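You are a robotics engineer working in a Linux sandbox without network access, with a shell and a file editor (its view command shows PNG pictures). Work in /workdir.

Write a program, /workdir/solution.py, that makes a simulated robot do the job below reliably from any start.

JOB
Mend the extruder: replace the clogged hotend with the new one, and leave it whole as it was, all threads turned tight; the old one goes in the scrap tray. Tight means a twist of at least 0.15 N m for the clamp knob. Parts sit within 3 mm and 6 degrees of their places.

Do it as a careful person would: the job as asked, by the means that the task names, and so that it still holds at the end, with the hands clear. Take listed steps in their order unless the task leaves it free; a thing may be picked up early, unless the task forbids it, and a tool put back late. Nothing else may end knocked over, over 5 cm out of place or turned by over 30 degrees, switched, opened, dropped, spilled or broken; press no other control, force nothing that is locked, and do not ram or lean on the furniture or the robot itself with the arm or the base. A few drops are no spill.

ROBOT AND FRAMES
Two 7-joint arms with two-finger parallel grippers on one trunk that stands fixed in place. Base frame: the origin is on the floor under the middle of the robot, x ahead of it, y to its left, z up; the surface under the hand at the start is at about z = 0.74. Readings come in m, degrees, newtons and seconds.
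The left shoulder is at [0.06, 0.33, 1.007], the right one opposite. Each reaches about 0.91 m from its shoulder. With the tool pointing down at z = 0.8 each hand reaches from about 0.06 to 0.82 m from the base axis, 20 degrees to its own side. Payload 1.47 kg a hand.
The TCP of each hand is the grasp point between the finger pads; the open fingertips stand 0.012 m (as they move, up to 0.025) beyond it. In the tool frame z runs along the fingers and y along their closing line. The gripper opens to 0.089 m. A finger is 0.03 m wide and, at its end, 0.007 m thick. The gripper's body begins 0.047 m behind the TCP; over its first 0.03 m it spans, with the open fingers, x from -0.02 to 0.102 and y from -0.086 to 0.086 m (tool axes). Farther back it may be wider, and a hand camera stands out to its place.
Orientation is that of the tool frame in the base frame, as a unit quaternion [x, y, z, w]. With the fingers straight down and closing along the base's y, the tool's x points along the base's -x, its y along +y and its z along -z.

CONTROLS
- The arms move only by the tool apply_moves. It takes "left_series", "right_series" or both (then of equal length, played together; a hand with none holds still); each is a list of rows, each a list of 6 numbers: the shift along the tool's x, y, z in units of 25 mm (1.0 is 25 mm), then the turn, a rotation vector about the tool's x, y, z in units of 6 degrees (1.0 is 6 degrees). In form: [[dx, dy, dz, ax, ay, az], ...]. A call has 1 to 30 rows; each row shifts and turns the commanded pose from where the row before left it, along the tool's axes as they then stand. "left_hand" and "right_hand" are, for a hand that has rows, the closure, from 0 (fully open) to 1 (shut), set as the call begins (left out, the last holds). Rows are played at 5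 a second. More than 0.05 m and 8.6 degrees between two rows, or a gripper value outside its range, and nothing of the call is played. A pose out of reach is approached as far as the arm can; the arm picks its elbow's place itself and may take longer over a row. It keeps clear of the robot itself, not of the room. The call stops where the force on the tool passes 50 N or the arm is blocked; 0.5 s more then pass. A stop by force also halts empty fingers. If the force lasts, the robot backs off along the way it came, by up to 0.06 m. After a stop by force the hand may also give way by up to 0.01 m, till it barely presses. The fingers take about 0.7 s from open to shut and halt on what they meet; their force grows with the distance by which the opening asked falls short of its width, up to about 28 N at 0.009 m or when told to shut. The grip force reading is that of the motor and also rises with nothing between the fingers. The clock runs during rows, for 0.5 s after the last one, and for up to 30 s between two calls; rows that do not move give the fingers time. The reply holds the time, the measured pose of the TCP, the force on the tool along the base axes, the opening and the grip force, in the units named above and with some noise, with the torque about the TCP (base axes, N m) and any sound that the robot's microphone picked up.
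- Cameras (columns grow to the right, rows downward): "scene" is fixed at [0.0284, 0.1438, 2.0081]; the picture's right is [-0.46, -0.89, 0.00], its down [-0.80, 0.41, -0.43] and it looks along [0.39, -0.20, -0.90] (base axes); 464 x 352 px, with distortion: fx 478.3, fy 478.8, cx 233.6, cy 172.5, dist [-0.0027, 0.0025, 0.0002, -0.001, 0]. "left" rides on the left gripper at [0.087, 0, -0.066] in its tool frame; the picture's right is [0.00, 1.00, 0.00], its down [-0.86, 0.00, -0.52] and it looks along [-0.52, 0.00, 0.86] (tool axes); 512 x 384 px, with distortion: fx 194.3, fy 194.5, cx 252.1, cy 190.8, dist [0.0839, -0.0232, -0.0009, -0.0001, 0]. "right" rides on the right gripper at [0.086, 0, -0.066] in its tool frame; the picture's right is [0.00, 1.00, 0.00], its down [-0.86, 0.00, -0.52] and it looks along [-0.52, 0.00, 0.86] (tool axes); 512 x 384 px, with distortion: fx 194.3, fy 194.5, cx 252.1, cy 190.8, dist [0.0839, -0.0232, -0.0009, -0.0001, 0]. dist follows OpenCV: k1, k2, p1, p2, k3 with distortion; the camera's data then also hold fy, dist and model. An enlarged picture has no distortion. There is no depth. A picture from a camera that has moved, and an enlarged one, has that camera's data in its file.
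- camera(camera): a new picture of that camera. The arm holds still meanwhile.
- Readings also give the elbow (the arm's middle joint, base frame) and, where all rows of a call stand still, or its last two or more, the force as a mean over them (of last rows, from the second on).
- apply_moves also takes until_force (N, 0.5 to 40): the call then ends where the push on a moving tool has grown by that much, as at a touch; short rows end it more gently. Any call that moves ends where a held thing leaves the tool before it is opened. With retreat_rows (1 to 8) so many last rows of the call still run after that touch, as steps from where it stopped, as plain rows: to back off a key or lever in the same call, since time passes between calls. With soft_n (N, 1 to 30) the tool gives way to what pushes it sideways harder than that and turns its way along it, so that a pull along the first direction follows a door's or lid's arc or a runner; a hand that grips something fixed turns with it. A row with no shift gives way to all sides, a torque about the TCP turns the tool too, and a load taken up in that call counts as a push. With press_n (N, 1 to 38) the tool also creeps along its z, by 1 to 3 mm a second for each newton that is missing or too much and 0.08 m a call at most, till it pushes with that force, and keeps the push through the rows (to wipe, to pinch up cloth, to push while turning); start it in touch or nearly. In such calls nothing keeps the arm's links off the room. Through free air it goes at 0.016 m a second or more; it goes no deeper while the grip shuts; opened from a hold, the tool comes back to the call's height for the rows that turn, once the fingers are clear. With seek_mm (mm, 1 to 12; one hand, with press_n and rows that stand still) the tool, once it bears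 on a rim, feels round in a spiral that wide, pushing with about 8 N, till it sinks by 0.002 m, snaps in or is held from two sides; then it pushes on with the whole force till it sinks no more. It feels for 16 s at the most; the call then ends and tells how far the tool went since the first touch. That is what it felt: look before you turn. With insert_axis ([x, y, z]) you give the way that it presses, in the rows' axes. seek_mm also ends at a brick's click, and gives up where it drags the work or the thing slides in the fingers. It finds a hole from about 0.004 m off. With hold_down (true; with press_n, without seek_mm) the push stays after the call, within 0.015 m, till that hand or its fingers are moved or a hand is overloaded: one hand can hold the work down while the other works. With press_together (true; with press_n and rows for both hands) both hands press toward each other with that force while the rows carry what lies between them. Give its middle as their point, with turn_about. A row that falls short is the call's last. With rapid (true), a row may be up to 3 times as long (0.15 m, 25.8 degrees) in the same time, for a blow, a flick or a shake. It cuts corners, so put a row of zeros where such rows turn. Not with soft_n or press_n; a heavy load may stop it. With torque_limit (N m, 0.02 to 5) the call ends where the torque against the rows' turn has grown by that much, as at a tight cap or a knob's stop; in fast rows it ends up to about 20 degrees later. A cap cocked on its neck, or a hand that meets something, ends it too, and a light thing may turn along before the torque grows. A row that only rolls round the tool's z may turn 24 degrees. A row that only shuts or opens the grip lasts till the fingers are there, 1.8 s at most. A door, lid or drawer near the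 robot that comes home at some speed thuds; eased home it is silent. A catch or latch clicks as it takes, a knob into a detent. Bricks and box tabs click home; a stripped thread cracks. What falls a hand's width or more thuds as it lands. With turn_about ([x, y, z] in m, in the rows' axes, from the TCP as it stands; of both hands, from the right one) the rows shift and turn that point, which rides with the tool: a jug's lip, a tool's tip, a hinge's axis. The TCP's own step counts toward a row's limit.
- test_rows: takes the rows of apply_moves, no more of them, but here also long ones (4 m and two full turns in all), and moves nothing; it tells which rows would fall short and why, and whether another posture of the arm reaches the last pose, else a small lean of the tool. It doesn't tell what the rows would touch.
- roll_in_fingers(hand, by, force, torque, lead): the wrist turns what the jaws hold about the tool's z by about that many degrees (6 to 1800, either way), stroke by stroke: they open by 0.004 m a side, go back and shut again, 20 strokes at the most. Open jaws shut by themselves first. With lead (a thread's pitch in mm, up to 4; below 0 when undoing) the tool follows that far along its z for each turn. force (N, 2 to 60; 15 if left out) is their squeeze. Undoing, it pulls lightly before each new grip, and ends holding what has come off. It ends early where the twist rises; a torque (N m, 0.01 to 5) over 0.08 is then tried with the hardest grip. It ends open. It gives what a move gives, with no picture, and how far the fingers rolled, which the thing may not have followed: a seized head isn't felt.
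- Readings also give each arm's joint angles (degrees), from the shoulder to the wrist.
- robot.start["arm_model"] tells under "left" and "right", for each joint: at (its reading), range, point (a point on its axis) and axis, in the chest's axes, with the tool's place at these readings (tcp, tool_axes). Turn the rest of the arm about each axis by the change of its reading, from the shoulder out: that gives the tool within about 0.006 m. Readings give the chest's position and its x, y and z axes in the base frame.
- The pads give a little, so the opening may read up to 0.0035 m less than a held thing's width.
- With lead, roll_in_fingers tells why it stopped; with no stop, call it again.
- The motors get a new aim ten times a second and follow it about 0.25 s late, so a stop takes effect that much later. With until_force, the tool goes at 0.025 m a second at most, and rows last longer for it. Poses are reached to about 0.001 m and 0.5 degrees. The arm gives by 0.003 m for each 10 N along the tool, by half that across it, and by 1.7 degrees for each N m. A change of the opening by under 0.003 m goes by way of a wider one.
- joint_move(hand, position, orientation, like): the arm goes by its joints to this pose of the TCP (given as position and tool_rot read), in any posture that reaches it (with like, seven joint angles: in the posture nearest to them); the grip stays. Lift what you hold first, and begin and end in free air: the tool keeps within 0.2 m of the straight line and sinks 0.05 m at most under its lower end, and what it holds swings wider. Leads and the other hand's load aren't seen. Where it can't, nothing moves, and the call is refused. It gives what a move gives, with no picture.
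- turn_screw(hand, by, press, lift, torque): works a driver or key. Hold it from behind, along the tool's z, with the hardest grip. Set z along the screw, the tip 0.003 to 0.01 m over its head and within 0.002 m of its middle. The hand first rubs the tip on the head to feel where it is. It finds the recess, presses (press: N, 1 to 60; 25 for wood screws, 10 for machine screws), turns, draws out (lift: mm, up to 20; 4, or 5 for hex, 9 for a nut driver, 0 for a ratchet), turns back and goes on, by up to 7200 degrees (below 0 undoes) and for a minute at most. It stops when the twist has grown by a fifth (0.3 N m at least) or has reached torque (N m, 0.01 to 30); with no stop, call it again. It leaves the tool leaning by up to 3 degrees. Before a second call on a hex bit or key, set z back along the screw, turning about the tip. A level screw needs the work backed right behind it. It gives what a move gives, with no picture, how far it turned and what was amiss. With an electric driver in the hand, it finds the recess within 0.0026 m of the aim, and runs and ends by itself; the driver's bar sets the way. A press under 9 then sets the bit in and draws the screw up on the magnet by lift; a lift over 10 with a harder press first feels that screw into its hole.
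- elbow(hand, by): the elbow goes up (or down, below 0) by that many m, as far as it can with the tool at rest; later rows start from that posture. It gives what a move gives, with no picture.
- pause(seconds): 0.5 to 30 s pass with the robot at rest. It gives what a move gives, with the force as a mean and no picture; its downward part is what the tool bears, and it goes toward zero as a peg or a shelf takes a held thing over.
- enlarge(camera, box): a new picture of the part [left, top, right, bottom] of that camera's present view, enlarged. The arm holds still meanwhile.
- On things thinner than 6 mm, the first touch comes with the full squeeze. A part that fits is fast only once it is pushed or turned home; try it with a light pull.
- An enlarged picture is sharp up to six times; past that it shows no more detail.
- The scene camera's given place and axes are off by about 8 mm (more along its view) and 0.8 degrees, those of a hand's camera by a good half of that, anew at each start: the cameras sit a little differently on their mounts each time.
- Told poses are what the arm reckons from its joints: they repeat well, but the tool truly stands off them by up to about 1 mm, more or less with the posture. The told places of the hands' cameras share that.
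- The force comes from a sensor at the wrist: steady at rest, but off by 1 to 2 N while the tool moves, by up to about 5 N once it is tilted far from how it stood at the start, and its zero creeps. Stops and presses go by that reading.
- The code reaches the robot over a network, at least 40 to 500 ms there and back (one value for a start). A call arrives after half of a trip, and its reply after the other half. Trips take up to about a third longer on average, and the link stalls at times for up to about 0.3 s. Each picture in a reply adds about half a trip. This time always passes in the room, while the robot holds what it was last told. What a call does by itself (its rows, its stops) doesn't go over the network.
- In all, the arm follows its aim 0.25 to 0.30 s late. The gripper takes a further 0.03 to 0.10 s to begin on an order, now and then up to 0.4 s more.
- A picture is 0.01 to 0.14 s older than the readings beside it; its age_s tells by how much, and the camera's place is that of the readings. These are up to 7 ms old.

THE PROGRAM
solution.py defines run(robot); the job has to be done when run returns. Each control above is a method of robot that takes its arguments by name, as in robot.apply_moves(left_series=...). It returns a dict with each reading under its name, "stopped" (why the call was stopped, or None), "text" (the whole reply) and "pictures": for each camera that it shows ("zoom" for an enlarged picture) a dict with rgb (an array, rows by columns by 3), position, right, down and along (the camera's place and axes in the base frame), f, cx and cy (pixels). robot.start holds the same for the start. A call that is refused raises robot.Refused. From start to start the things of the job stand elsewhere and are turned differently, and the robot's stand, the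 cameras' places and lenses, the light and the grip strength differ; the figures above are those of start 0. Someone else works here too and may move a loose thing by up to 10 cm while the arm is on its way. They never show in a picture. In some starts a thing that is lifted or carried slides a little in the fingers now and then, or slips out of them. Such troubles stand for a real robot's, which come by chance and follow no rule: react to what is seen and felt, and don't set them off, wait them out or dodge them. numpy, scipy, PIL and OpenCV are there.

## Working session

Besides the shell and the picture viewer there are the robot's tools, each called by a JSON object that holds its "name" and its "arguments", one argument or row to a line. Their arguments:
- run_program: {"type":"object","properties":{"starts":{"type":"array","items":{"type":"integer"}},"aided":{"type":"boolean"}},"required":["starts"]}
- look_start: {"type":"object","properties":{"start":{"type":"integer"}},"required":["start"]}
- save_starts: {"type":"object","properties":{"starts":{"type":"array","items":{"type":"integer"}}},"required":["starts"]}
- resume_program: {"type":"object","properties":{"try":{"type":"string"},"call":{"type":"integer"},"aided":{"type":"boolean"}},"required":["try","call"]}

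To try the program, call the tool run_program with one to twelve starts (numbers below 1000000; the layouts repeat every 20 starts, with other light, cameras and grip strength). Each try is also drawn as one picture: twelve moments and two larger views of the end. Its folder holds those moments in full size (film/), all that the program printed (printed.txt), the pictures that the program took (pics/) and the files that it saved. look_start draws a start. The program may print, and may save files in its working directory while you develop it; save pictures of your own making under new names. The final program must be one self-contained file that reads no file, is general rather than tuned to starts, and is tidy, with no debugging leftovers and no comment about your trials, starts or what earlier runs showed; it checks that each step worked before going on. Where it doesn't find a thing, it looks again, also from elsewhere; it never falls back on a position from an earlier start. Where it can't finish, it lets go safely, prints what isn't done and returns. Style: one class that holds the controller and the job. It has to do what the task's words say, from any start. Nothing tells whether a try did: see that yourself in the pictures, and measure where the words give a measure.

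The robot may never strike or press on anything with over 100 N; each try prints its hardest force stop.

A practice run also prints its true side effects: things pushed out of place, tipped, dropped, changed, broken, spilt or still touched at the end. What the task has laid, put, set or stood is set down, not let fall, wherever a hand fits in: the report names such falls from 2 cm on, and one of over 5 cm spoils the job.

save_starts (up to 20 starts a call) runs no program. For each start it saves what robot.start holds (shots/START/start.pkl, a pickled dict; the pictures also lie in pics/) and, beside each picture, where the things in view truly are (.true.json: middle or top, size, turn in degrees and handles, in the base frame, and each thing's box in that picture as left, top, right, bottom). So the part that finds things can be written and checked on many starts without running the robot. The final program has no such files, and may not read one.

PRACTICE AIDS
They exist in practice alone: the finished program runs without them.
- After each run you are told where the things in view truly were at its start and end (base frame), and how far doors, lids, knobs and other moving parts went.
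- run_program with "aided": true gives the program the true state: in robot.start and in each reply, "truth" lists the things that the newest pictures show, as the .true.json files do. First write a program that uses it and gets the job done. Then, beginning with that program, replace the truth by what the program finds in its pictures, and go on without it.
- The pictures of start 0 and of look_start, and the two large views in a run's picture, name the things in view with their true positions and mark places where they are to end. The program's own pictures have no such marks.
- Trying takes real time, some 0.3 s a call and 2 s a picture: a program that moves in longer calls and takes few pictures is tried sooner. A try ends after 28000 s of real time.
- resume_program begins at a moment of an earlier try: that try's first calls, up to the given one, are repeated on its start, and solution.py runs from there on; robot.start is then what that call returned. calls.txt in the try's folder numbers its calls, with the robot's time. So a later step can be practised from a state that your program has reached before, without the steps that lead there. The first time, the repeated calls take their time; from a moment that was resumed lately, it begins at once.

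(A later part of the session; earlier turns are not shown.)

View /workdir/runs/034_start132/film.png

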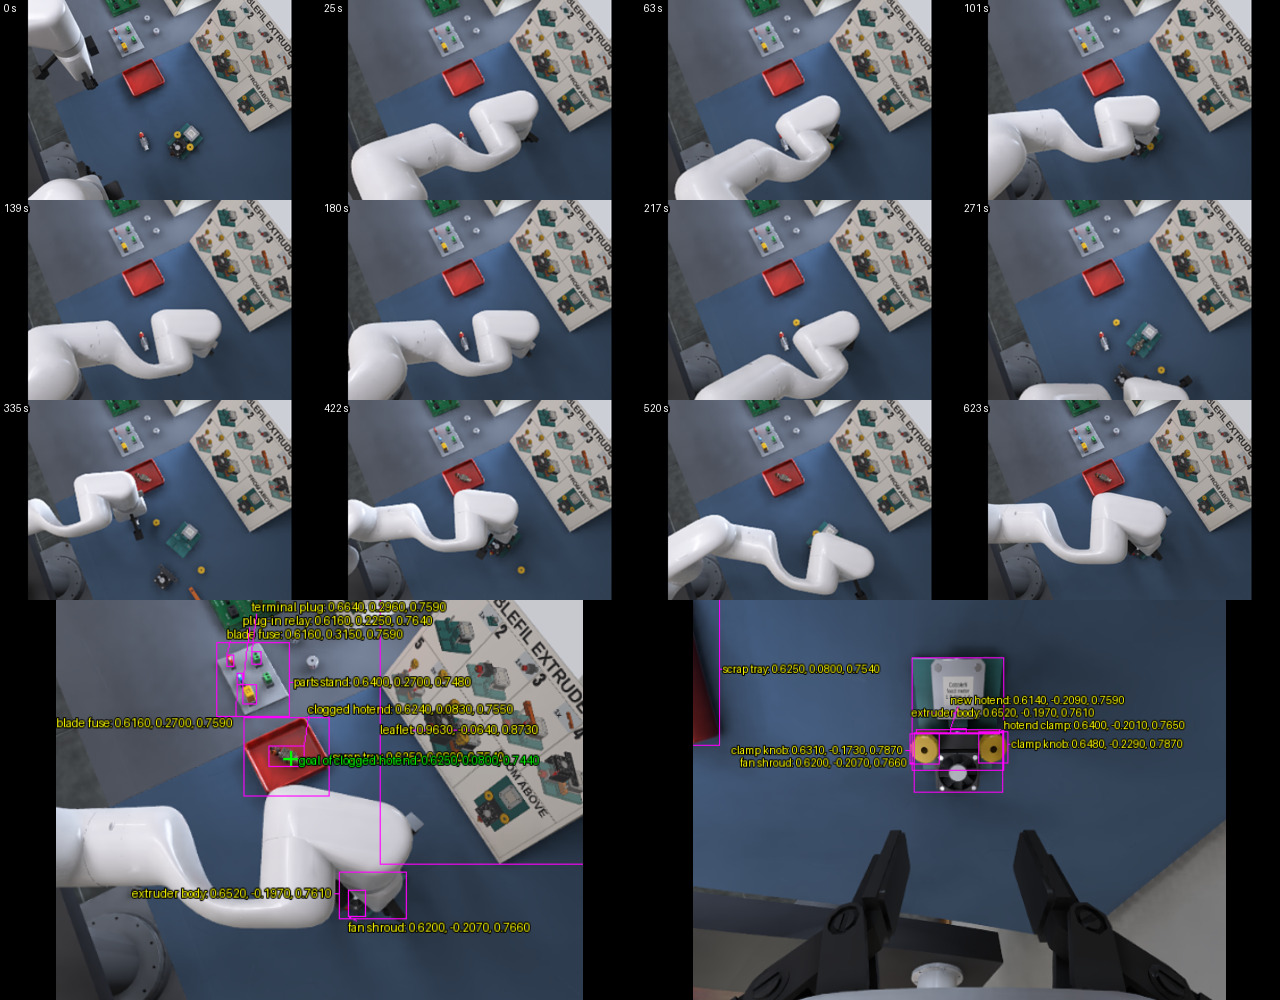

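{"name": "run_program", "arguments": {
  "starts": [133,134,135,136,137,138,139,140]
}}

```text
start 133: the program ran to its end; ended at 745 s after 282 calls; force stops 0; side effects: none; picture: runs/035_start133/film.png
truly, at the start (base frame, m): extruder body middle [0.701, -0.083, 0.761], turned -74.0 degrees; new hotend middle [0.513, -0.061, 0.751], turned 150.0 degrees; hotend clamp middle [0.689, -0.087, 0.765], turned -74.0 degrees; fan shroud middle [0.669, -0.093, 0.766], turned -74.0 degrees; clamp knob middle [0.681, -0.059, 0.787], turned -74.0 degrees; clamp knob middle [0.697, -0.115, 0.787], turned -74.0 degrees; clogged hotend middle [0.663, -0.095, 0.759], turned -74.0 degrees; scrap top [0.625, 0.18, 0.744], turned -90.0 degrees; scrap tray middle [0.625, 0.18, 0.754], turned -90.0 degrees; plug-in relay middle [0.616, 0.325, 0.764], turned -90.0 degrees; blade fuse middle [0.616, 0.37, 0.759], turned -90.0 degrees; terminal plug middle [0.664, 0.344, 0.759], turned -90.0 degrees; blade fuse middle [0.616, 0.415, 0.759], turned -90.0 degrees; parts stand middle [0.64, 0.37, 0.748], turned -90.0 degrees; terminal plug middle [0.664, 0.396, 0.759], turned -90.0 degrees
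truly, at the end (base frame, m): extruder body middle [0.702, -0.082, 0.761], turned -74.0 degrees; new hotend middle [0.664, -0.092, 0.759], turned -74.0 degrees; hotend clamp middle [0.69, -0.086, 0.765], turned -74.0 degrees; fan shroud middle [0.67, -0.092, 0.766], turned -74.0 degrees; clamp knob middle [0.682, -0.057, 0.787], turned 154.0 degrees; clamp knob middle [0.698, -0.113, 0.787], turned -163.0 degrees; clogged hotend middle [0.622, 0.177, 0.755], turned -40.0 degrees; scrap top [0.625, 0.18, 0.744], turned -90.0 degrees; leaflet middle [0.914, -0.156, 0.873], turned -91.0 degrees; scrap tray middle [0.625, 0.18, 0.754], turned -90.0 degrees; blade fuse middle [0.616, 0.415, 0.759], turned -90.0 degrees; blade fuse middle [0.616, 0.37, 0.759], turned -90.0 degrees; plug-in relay middle [0.616, 0.325, 0.764], turned -90.0 degrees; parts stand middle [0.64, 0.37, 0.748], turned -90.0 degrees; terminal plug middle [0.664, 0.396, 0.759], turned -90.0 degrees; terminal plug middle [0.664, 0.344, 0.759], turned -90.0 degrees
The left knob bears a twist of 0.21 N m.
The right knob bears a twist of 0.20 N m.
The extruder is mended, and the old hotend lies in the scrap tray.

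start 134: the program ran to its end; ended at 648 s after 262 calls; force stops 0; side effects: none; picture: runs/035_start134/film.png
truly, at the start (base frame, m): extruder body middle [0.575, -0.043, 0.761], turned -85.0 degrees; new hotend middle [0.554, 0.045, 0.751], turned -99.0 degrees; hotend clamp middle [0.562, -0.045, 0.765], turned -85.0 degrees; fan shroud middle [0.541, -0.046, 0.766], turned -85.0 degrees; clamp knob middle [0.56, -0.016, 0.787], turned -85.0 degrees; clamp knob middle [0.564, -0.073, 0.787], turned -85.0 degrees; clogged hotend middle [0.535, -0.047, 0.759], turned -85.0 degrees; scrap top [0.471, 0.152, 0.744], turned -99.0 degrees; scrap tray middle [0.471, 0.152, 0.754], turned -99.0 degrees; plug-in relay middle [0.516, 0.325, 0.764], turned -90.0 degrees; blade fuse middle [0.516, 0.37, 0.759], turned -90.0 degrees; terminal plug middle [0.564, 0.344, 0.759], turned -90.0 degrees; parts stand middle [0.54, 0.37, 0.748], turned -90.0 degrees; blade fuse middle [0.516, 0.415, 0.759], turned -90.0 degrees; terminal plug middle [0.564, 0.396, 0.759], turned -90.0 degrees; thumb nut middle [0.661, 0.34, 0.751], turned 90.0 degrees
truly, at the end (base frame, m): extruder body middle [0.575, -0.043, 0.761], turned -86.0 degrees; new hotend middle [0.535, -0.046, 0.759], turned -85.0 degrees; hotend clamp middle [0.563, -0.045, 0.765], turned -85.0 degrees; fan shroud middle [0.541, -0.047, 0.766], turned -85.0 degrees; clamp knob middle [0.56, -0.015, 0.787], turned 144.0 degrees; clamp knob middle [0.564, -0.073, 0.787], turned -147.0 degrees; clogged hotend middle [0.469, 0.149, 0.755], turned -63.0 degrees; scrap top [0.471, 0.152, 0.744], turned -99.0 degrees; scrap tray middle [0.471, 0.152, 0.754], turned -99.0 degrees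; leaflet middle [0.808, 0.017, 0.873], turned -98.0 degrees; blade fuse middle [0.516, 0.415, 0.759], turned -90.0 degrees; blade fuse middle [0.516, 0.37, 0.759], turned -90.0 degrees; plug-in relay middle [0.516, 0.325, 0.764], turned -90.0 degrees; terminal plug middle [0.564, 0.396, 0.759], turned -90.0 degrees; parts stand middle [0.54, 0.37, 0.748], turned -90.0 degrees; terminal plug middle [0.564, 0.344, 0.759], turned -90.0 degrees
The left knob bears a twist of 0.21 N m.
The right knob bears a twist of 0.22 N m.
The extruder is mended, and the old hotend lies in the scrap tray.

start 135: the program ran to its end; ended at 655 s after 257 calls; force stops 0; side effects: none; picture: runs/035_start135/film.png
truly, at the start (base frame, m): extruder body middle [0.622, -0.13, 0.761], turned -60.0 degrees; new hotend middle [0.481, -0.121, 0.751], turned -175.0 degrees; hotend clamp middle [0.612, -0.136, 0.765], turned -60.0 degrees; fan shroud middle [0.593, -0.147, 0.766], turned -60.0 degrees; clamp knob middle [0.597, -0.111, 0.787], turned -60.0 degrees; clamp knob middle [0.626, -0.161, 0.787], turned -60.0 degrees; clogged hotend middle [0.588, -0.15, 0.759], turned -60.0 degrees; scrap top [0.511, 0.08, 0.744], turned -158.0 degrees; scrap tray middle [0.511, 0.08, 0.754], turned -158.0 degrees; plug-in relay middle [0.516, 0.275, 0.764], turned -90.0 degrees; blade fuse middle [0.516, 0.32, 0.759], turned -90.0 degrees; terminal plug middle [0.564, 0.294, 0.759], turned -90.0 degrees; parts stand middle [0.54, 0.32, 0.748], turned -90.0 degrees; blade fuse middle [0.516, 0.365, 0.759], turned -90.0 degrees; terminal plug middle [0.564, 0.346, 0.759], turned -90.0 degrees; thumb nut middle [0.661, 0.29, 0.751], turned 90.0 degrees
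truly, at the end (base frame, m): extruder body middle [0.622, -0.129, 0.761], turned -60.0 degrees; new hotend middle [0.587, -0.148, 0.759], turned -60.0 degrees; hotend clamp middle [0.611, -0.135, 0.765], turned -60.0 degrees; fan shroud middle [0.593, -0.146, 0.766], turned -60.0 degrees; clamp knob middle [0.597, -0.11, 0.787], turned 154.0 degrees; clamp knob middle [0.626, -0.16, 0.787], turned -105.0 degrees; clogged hotend middle [0.51, 0.078, 0.755], turned -25.0 degrees; scrap top [0.511, 0.08, 0.744], turned -158.0 degrees; leaflet middle [0.831, -0.142, 0.873], turned -81.0 degrees; scrap tray middle [0.511, 0.08, 0.754], turned -158.0 degrees; blade fuse middle [0.516, 0.365, 0.759], turned -90.0 degrees; blade fuse middle [0.516, 0.32, 0.759], turned -90.0 degrees; plug-in relay middle [0.516, 0.275, 0.764], turned -90.0 degrees; terminal plug middle [0.564, 0.346, 0.759], turned -90.0 degrees; parts stand middle [0.54, 0.32, 0.748], turned -90.0 degrees; terminal plug middle [0.564, 0.294, 0.759], turned -90.0 degrees
The left knob bears a twist of 0.21 N m.
The right knob bears a twist of 0.23 N m.
The extruder is mended, and the old hotend lies in the scrap tray.

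start 136: the program ran to its end; ended at 671 s after 300 calls; force stops 0; side effects: none; picture: runs/035_start136/film.png
truly, at the start (base frame, m): extruder body middle [0.547, -0.111, 0.761], turned -126.0 degrees; new hotend middle [0.644, 0.045, 0.751], turned 68.0 degrees; hotend clamp middle [0.537, -0.104, 0.765], turned -126.0 degrees; fan shroud middle [0.52, -0.091, 0.766], turned -126.0 degrees; clamp knob middle [0.554, -0.08, 0.787], turned -126.0 degrees; clamp knob middle [0.52, -0.128, 0.787], turned -126.0 degrees; clogged hotend middle [0.515, -0.088, 0.759], turned -126.0 degrees; scrap top [0.519, 0.15, 0.744], turned 171.0 degrees; scrap tray middle [0.519, 0.15, 0.754], turned 171.0 degrees; plug-in relay middle [0.566, 0.325, 0.764], turned -90.0 degrees
truly, at the end (base frame, m): extruder body middle [0.547, -0.111, 0.761], turned -126.0 degrees; new hotend middle [0.516, -0.088, 0.759], turned -125.0 degrees; hotend clamp middle [0.537, -0.104, 0.765], turned -125.0 degrees; fan shroud middle [0.52, -0.092, 0.766], turned -125.0 degrees; clamp knob middle [0.554, -0.08, 0.787], turned 158.0 degrees; clamp knob middle [0.52, -0.127, 0.787], turned 144.0 degrees; clogged hotend middle [0.516, 0.151, 0.755], turned -105.0 degrees; scrap top [0.519, 0.15, 0.744], turned 171.0 degrees; scrap tray middle [0.519, 0.15, 0.754], turned 171.0 degrees; blade fuse middle [0.566, 0.415, 0.759], turned -90.0 degrees; blade fuse middle [0.566, 0.37, 0.759], turned -90.0 degrees; plug-in relay middle [0.566, 0.325, 0.764], turned -90.0 degrees; terminal plug middle [0.614, 0.396, 0.759], turned -90.0 degrees; parts stand middle [0.59, 0.37, 0.748], turned -90.0 degrees; terminal plug middle [0.614, 0.344, 0.759], turned -90.0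 degrees; leaflet middle [0.913, -0.021, 0.873], turned -90.0 degrees
The left knob bears a twist of 0.22 N m.
The right knob bears a twist of 0.21 N m.
The extruder is mended, and the old hotend lies in the scrap tray.

start 137: the program ran to its end; ended at 745 s after 283 calls; force stops 0; side effects: none; picture: runs/035_start137/film.png
truly, at the start (base frame, m): extruder body middle [0.52, -0.202, 0.761], turned -75.0 degrees; new hotend middle [0.617, -0.081, 0.751], turned 89.0 degrees; hotend clamp middle [0.508, -0.205, 0.765], turned -75.0 degrees; fan shroud middle [0.487, -0.211, 0.766], turned -75.0 degrees; clamp knob middle [0.5, -0.177, 0.787], turned -75.0 degrees; clamp knob middle [0.515, -0.233, 0.787], turned -75.0 degrees; clogged hotend middle [0.481, -0.212, 0.759], turned -75.0 degrees; scrap top [0.563, 0.03, 0.744], turned 152.0 degrees; scrap tray middle [0.563, 0.03, 0.754], turned 152.0 degrees; leaflet middle [0.774, -0.119, 0.873], turned -93.0 degrees; plug-in relay middle [0.516, 0.325, 0.764], turned -90.0 degrees
truly, at the end (base frame, m): extruder body middle [0.52, -0.202, 0.761], turned -76.0 degrees; new hotend middle [0.481, -0.211, 0.759], turned -76.0 degrees; hotend clamp middle [0.507, -0.205, 0.765], turned -75.0 degrees; fan shroud middle [0.486, -0.211, 0.766], turned -75.0 degrees; clamp knob middle [0.501, -0.177, 0.787], turned 132.0 degrees; clamp knob middle [0.514, -0.233, 0.787], turned -118.0 degrees; clogged hotend middle [0.561, 0.028, 0.755], turned -56.0 degrees; scrap top [0.563, 0.03, 0.744], turned 152.0 degrees; scrap tray middle [0.563, 0.03, 0.754], turned 152.0 degrees; leaflet middle [0.774, -0.119, 0.873], turned -93.0 degrees
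The new hotend is not where it was expected.
The left knob bears a twist of 0.21 N m.
The right knob bears a twist of 0.20 N m.
The extruder is mended, and the old hotend lies in the scrap tray.

start 138: the program ran to its end; ended at 590 s after 254 calls; force stops 0; side effects: none; picture: runs/035_start138/film.png
truly, at the start (base frame, m): extruder body middle [0.693, -0.18, 0.761], turned -49.0 degrees; new hotend middle [0.709, -0.044, 0.751], turned 3.0 degrees; hotend clamp middle [0.683, -0.188, 0.765], turned -49.0 degrees; fan shroud middle [0.667, -0.203, 0.766], turned -49.0 degrees; clamp knob middle [0.664, -0.167, 0.787], turned -49.0 degrees; clamp knob middle [0.702, -0.21, 0.787], turned -49.0 degrees; clogged hotend middle [0.663, -0.206, 0.759], turned -49.0 degrees; scrap top [0.515, -0.19, 0.744], turned -19.0 degrees; plug-in relay middle [0.566, 0.175, 0.764], turned -90.0 degrees; scrap tray middle [0.515, -0.19, 0.754], turned -19.0 degrees; blade fuse middle [0.566, 0.22, 0.759], turned -90.0 degrees; terminal plug middle [0.614, 0.194, 0.759], turned -90.0 degrees; parts stand middle [0.59, 0.22, 0.748], turned -90.0 degrees; blade fuse middle [0.566, 0.265, 0.759], turned -90.0 degrees; terminal plug middle [0.614, 0.246, 0.759], turned -90.0 degrees; thumb nut middle [0.711, 0.19, 0.751], turned 90.0 degrees
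truly, at the end (base frame, m): extruder body middle [0.691, -0.178, 0.761], turned -49.0 degrees; new hotend middle [0.661, -0.204, 0.759], turned -49.0 degrees; hotend clamp middle [0.682, -0.187, 0.765], turned -49.0 degrees; fan shroud middle [0.666, -0.201, 0.766], turned -49.0 degrees; clamp knob middle [0.663, -0.165, 0.787], turned 125.0 degrees; clamp knob middle [0.701, -0.209, 0.787], turned -96.0 degrees; clogged hotend middle [0.517, -0.198, 0.755], turned -41.0 degrees; scrap top [0.515, -0.19, 0.744], turned -19.0 degrees; scrap tray middle [0.515, -0.19, 0.754], turned -19.0 degrees; leaflet middle [0.898, -0.265, 0.873], turned -84.0 degrees; blade fuse middle [0.566, 0.265, 0.759], turned -90.0 degrees; blade fuse middle [0.566, 0.22, 0.759], turned -90.0 degrees; plug-in relay middle [0.566, 0.175, 0.764], turned -90.0 degrees; terminal plug middle [0.614, 0.246, 0.759], turned -90.0 degrees; thumb nut middle [0.711, 0.19, 0.751], turned 90.0 degrees; terminal plug middle [0.614, 0.194, 0.759], turned -90.0 degrees
The left knob bears a twist of 0.21 N m.
The right knob bears a twist of 0.20 N m.
The extruder is mended, and the old hotend lies in the scrap tray.

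start 139: the program ran to its end; ended at 646 s after 262 calls; force stops 0; side effects: none; picture: runs/035_start139/film.png
truly, at the start (base frame, m): extruder body middle [0.603, -0.282, 0.761], turned -114.0 degrees; new hotend middle [0.522, -0.145, 0.751], turned -143.0 degrees; hotend clamp middle [0.592, -0.277, 0.765], turned -114.0 degrees; fan shroud middle [0.572, -0.268, 0.766], turned -114.0 degrees; clamp knob middle [0.603, -0.25, 0.787], turned -114.0 degrees; clamp knob middle [0.58, -0.303, 0.787], turned -114.0 degrees; clogged hotend middle [0.567, -0.266, 0.759], turned -114.0 degrees; scrap top [0.524, 0.014, 0.744], turned 97.0 degrees; scrap tray middle [0.524, 0.014, 0.754], turned 97.0 degrees; plug-in relay middle [0.516, 0.175, 0.764], turned -90.0 degrees; terminal plug middle [0.564, 0.194, 0.759], turned -90.0 degrees; blade fuse middle [0.516, 0.22, 0.759], turned -90.0 degrees; thumb nut middle [0.661, 0.19, 0.751], turned 90.0 degrees; parts stand middle [0.54, 0.22, 0.748], turned -90.0 degrees; leaflet middle [0.803, -0.175, 0.873], turned -93.0 degrees; terminal plug middle [0.564, 0.246, 0.759], turned -90.0 degrees
truly, at the end (base frame, m): extruder body middle [0.603, -0.282, 0.761], turned -114.0 degrees; new hotend middle [0.566, -0.266, 0.759], turned -114.0 degrees; hotend clamp middle [0.592, -0.276, 0.765], turned -114.0 degrees; fan shroud middle [0.572, -0.268, 0.766], turned -113.0 degrees; clamp knob middle [0.603, -0.25, 0.787], turned 120.0 degrees; clamp knob middle [0.579, -0.303, 0.787], turned -164.0 degrees; clogged hotend middle [0.517, 0.015, 0.755], turned -79.0 degrees; scrap top [0.524, 0.014, 0.744], turned 97.0 degrees; leaflet middle [0.803, -0.175, 0.873], turned -93.0 degrees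; scrap tray middle [0.524, 0.014, 0.754], turned 97.0 degrees; blade fuse middle [0.516, 0.265, 0.759], turned -90.0 degrees; blade fuse middle [0.516, 0.22, 0.759], turned -90.0 degrees; terminal plug middle [0.564, 0.246, 0.759], turned -90.0 degrees; plug-in relay middle [0.516, 0.175, 0.764], turned -90.0 degrees; parts stand middle [0.54, 0.22, 0.748], turned -90.0 degrees; terminal plug middle [0.564, 0.194, 0.759], turned -90.0 degrees
The left knob bears a twist of 0.21 N m.
The right knob bears a twist of 0.21 N m.
The extruder is mended, and the old hotend lies in the scrap tray.

start 140: the program ran to its end; ended at 634 s after 266 calls; force stops 0; side effects: none; picture: runs/035_start140/film.png
truly, at the start (base frame, m): extruder body middle [0.459, -0.135, 0.761], turned -122.0 degrees; new hotend middle [0.489, -0.011, 0.751], turned 155.0 degrees; hotend clamp middle [0.448, -0.129, 0.765], turned -122.0 degrees; fan shroud middle [0.43, -0.118, 0.766], turned -122.0 degrees; clamp knob middle [0.463, -0.104, 0.787], turned -122.0 degrees; clamp knob middle [0.433, -0.154, 0.787], turned -122.0 degrees; clogged hotend middle [0.425, -0.114, 0.759], turned -122.0 degrees; scrap top [0.525, 0.13, 0.744], turned -90.0 degrees; scrap tray middle [0.525, 0.13, 0.754], turned -90.0 degrees; plug-in relay middle [0.516, 0.275, 0.764], turned -90.0 degrees; terminal plug middle [0.564, 0.294, 0.759], turned -90.0 degrees; blade fuse middle [0.516, 0.32, 0.759], turned -90.0 degrees; parts stand middle [0.54, 0.32, 0.748], turned -90.0 degrees; terminal plug middle [0.564, 0.346, 0.759], turned -90.0 degrees; blade fuse middle [0.516, 0.365, 0.759], turned -90.0 degrees; thumb nut middle [0.661, 0.29, 0.751], turned 90.0 degrees
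truly, at the end (base frame, m): extruder body middle [0.459, -0.135, 0.761], turned -122.0 degrees; new hotend middle [0.426, -0.115, 0.759], turned -121.0 degrees; hotend clamp middle [0.449, -0.129, 0.765], turned -122.0 degrees; fan shroud middle [0.431, -0.118, 0.766], turned -122.0 degrees; clamp knob middle [0.464, -0.104, 0.787], turned 149.0 degrees; clamp knob middle [0.433, -0.154, 0.787], turned 165.0 degrees; clogged hotend middle [0.524, 0.129, 0.755], turned -69.0 degrees; scrap top [0.525, 0.13, 0.744], turned -90.0 degrees; scrap tray middle [0.525, 0.13, 0.754], turned -90.0 degrees; blade fuse middle [0.516, 0.365, 0.759], turned -90.0 degrees; blade fuse middle [0.516, 0.32, 0.759], turned -90.0 degrees; plug-in relay middle [0.516, 0.275, 0.764], turned -90.0 degrees; terminal plug middle [0.564, 0.346, 0.759], turned -90.0 degrees; parts stand middle [0.54, 0.32, 0.748], turned -90.0 degrees; leaflet middle [0.78, -0.218, 0.873], turned -87.0 degrees; terminal plug middle [0.564, 0.294, 0.759], turned -90.0 degrees
The left knob bears a twist of 0.21 N m.
The right knob bears a twist of 0.20 N m.
The extruder is mended, and the old hotend lies in the scrap tray.
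```

```bash
cd /workdir && ls runs/035_start137/film | head -20 && python3 - <<'E'
from PIL import Image, ImageDraw
import glob
tiles=[]
for s in range(121,141):
    d=glob.glob(f'runs/03[45]_start{s}')[0]
    fs=sorted(glob.glob(d+'/pics/*right*.png'))
    im=Image.open(fs[-1]).convert('RGB')
    w,h=im.size
    im=im.crop((w//2-128,20,w//2+128,276))
    ImageDraw.Draw(im).text((4,4),f'{s} {fs[-1].split("/")[-1]}',fill=(255,255,0))
    tiles.append(im)
M=Image.new('RGB',(256*5,256*4))
for i,t in enumerate(tiles): M.paste(t,(256*(i%5),256*(i//5)))
M.save('pics/ends_121_140.png')
E
grep -n -i -E "slip|left the|drop|thud" runs/034_start132/calls.txt | head
```

```text
00_0s.png
01_24s.png
02_73s.png
03_112s.png
04_142s.png
05_183s.png
06_243s.png
07_304s.png
08_381s.png
09_476s.png
10_630s.png
11_745s.png
```

View /workdir/runs/035_start137/film.png

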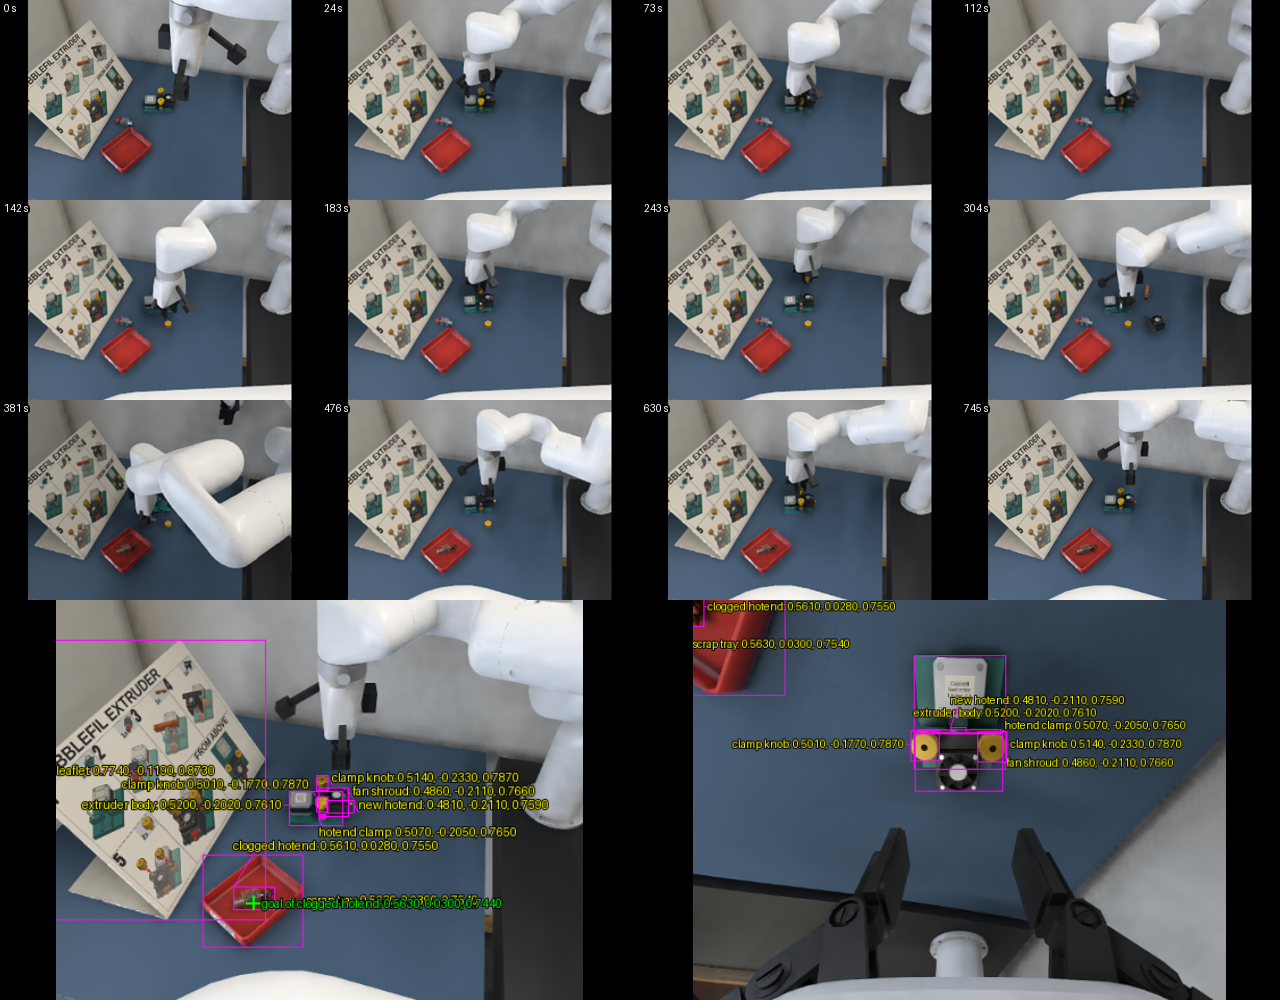

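View /workdir/pics/ends_121_140.png

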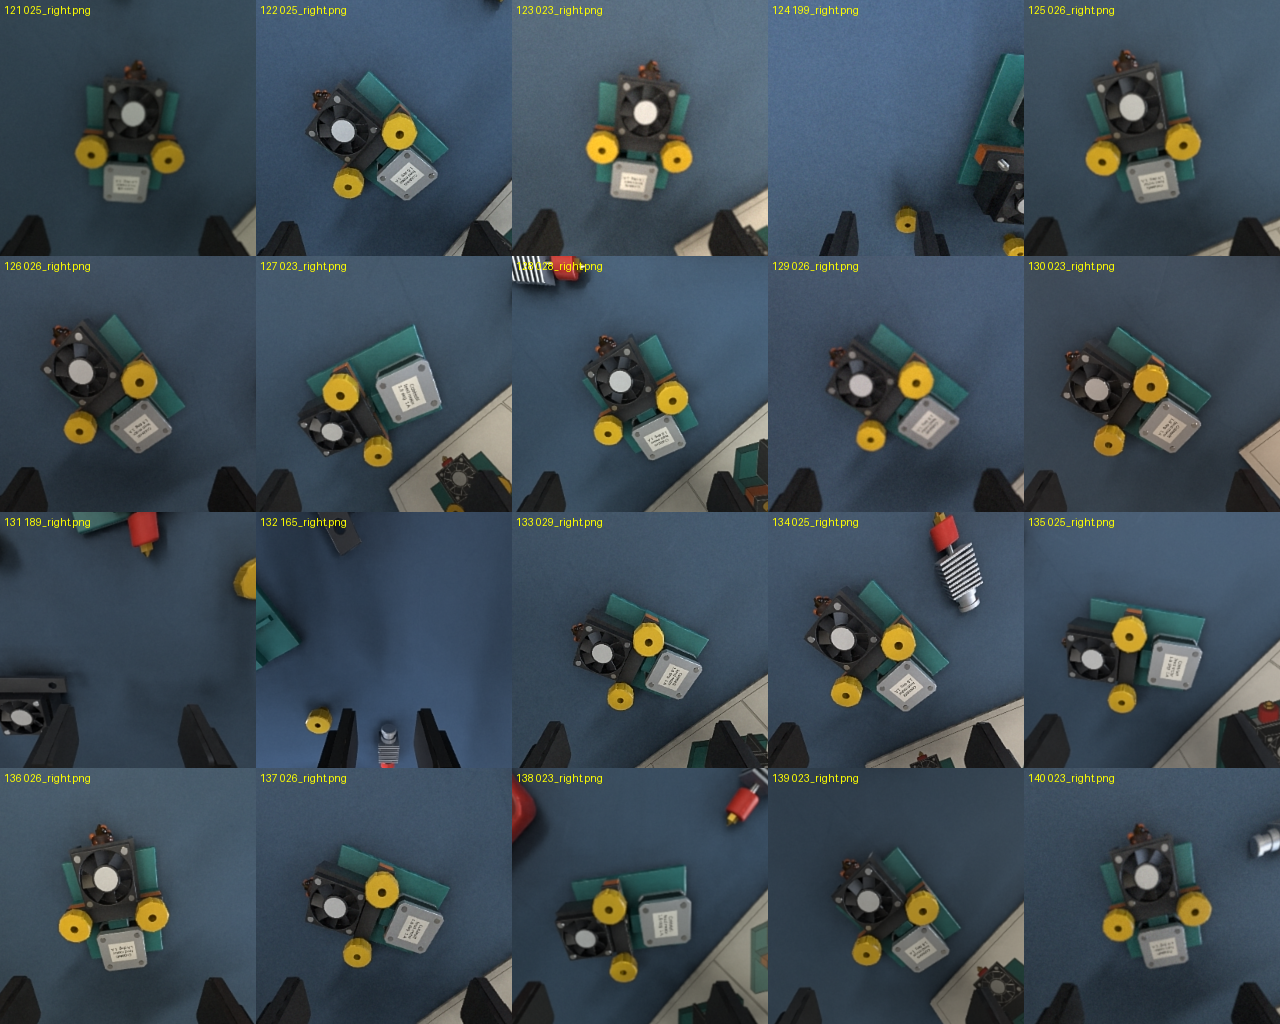

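```bash
cd /workdir && cmp solution.py runs/035_start140/solution.py && echo "same as run" ; grep -n -E "^class |^def |^import |^from " solution.py; grep -n -i -E "open\(|pickle|imwrite|\.save|truth|debug|trial|start [0-9]" solution.py; for s in $(seq 121 140); do grep -h -v -E "bears a twist|is mended" runs/03[45]_start$s/printed.txt | sed "s/^/$s: /"; done; cat runs/03[45]_start1*/printed.txt | grep -o "twist of [0-9.]*" | sort | uniq -c
```

```text
same as run
7:from types import SimpleNamespace as Record
9:import cv2
10:import numpy as np
11:from numpy.linalg import inv, norm
12:from scipy import ndimage
13:from scipy.optimize import least_squares
14:from scipy.spatial.transform import Rotation
66:def pose(place=(0, 0, 0), turn=(0, 0, 0)):
74:def offset(T):
79:def apply(T, points):
83:def raised(T, by):
87:def turned(T, point, turn):
92:def between(a, b):
97:def above(a, b, distance, degrees):
102:def spin(degrees):
106:def downward(place, yaw):
111:def heading(T):
116:def pitch(up):
121:def tip(degrees):
125:def bearing(hand, place):
130:def roll(hand, T):
134:def inward(elbow, T):
139:def wrapped(degrees):
143:def fingertip(gap):
148:def box(x, y, z, material, ends=None, cut=0):
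156:def disc(x, y, radius, z, material):
162:def model(solids, frame=np.eye(4)):
191:def hotend(metal, sock):
204:def tray():
213:def fingers(gap):
222:def part(shape, colour, patch, grip=None, width=0, opening=0, seat=0, turns=360, topples=()):
267:class Mender:
1396:def run(robot):
123: The shroud has slid in the fingers.
124: The left knob is not where it was expected.
131: The shroud is not where it was expected.
132: The new hotend is not where it was expected.
132: The new hotend has slipped out of the fingers.
137: The new hotend is not where it was expected.
     15 twist of 0.20
     18 twist of 0.21
      6 twist of 0.22
      1 twist of 0.23
```

```bash
cd /workdir && python3 - <<'E'
from PIL import Image, ImageDraw
import glob
tiles=[]
for s in range(121,141):
    d=glob.glob(f'runs/03[45]_start{s}')[0]
    im=Image.open(d+'/film.png').convert('RGB').crop((830,620,1086,876))
    ImageDraw.Draw(im).text((4,240),f'{s}',fill=(255,255,255))
    tiles.append(im)
M=Image.new('RGB',(256*5,256*4))
for i,t in enumerate(tiles): M.paste(t,(256*(i%5),256*(i//5)))
M.save('pics/film_ends_121_140.png')
E
```

```text
(no output)
```

View /workdir/pics/film_ends_121_140.png

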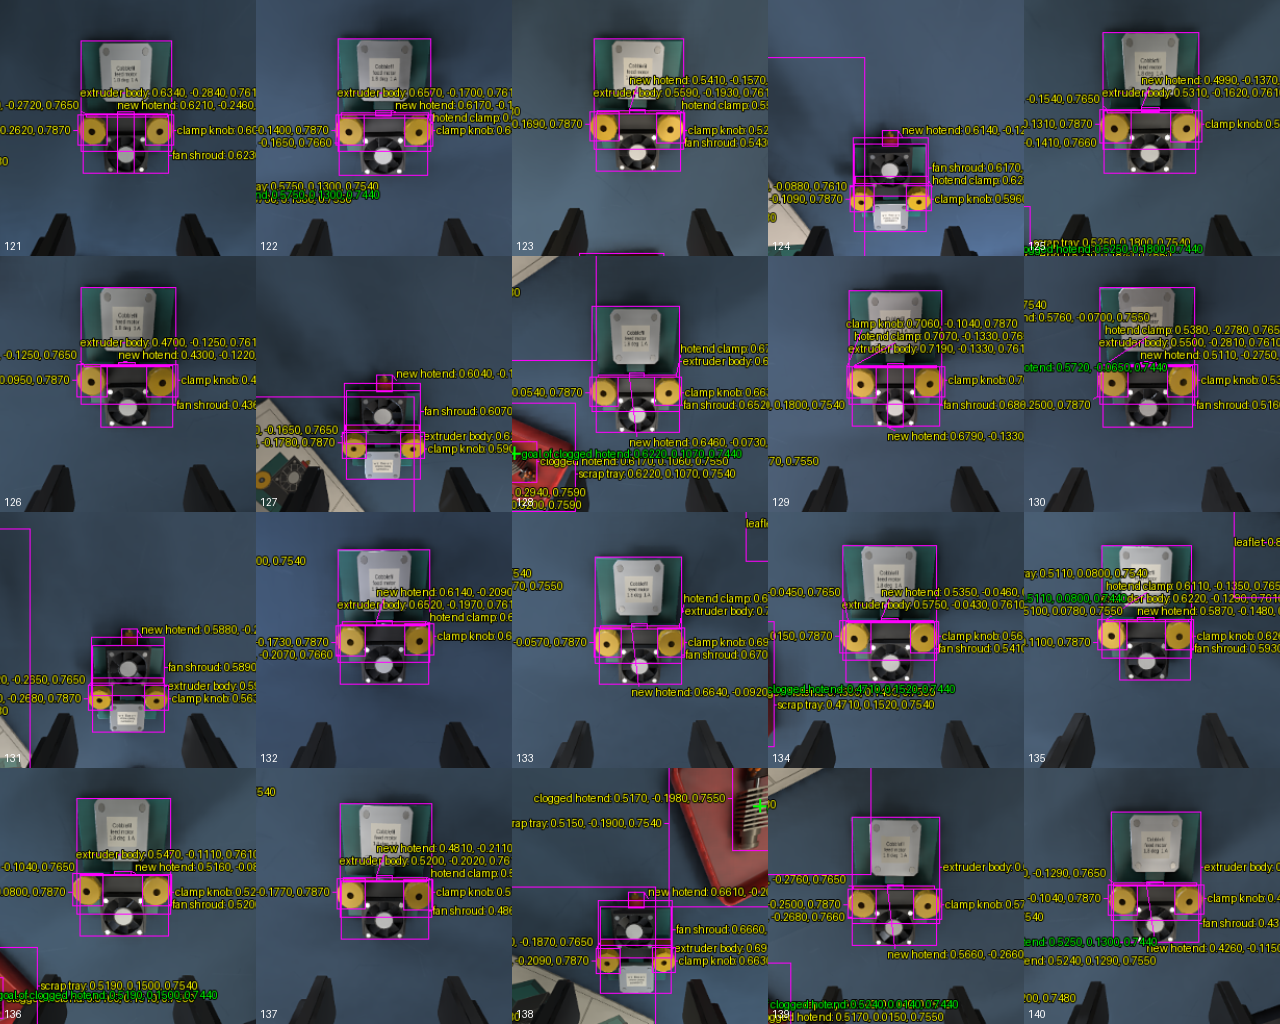

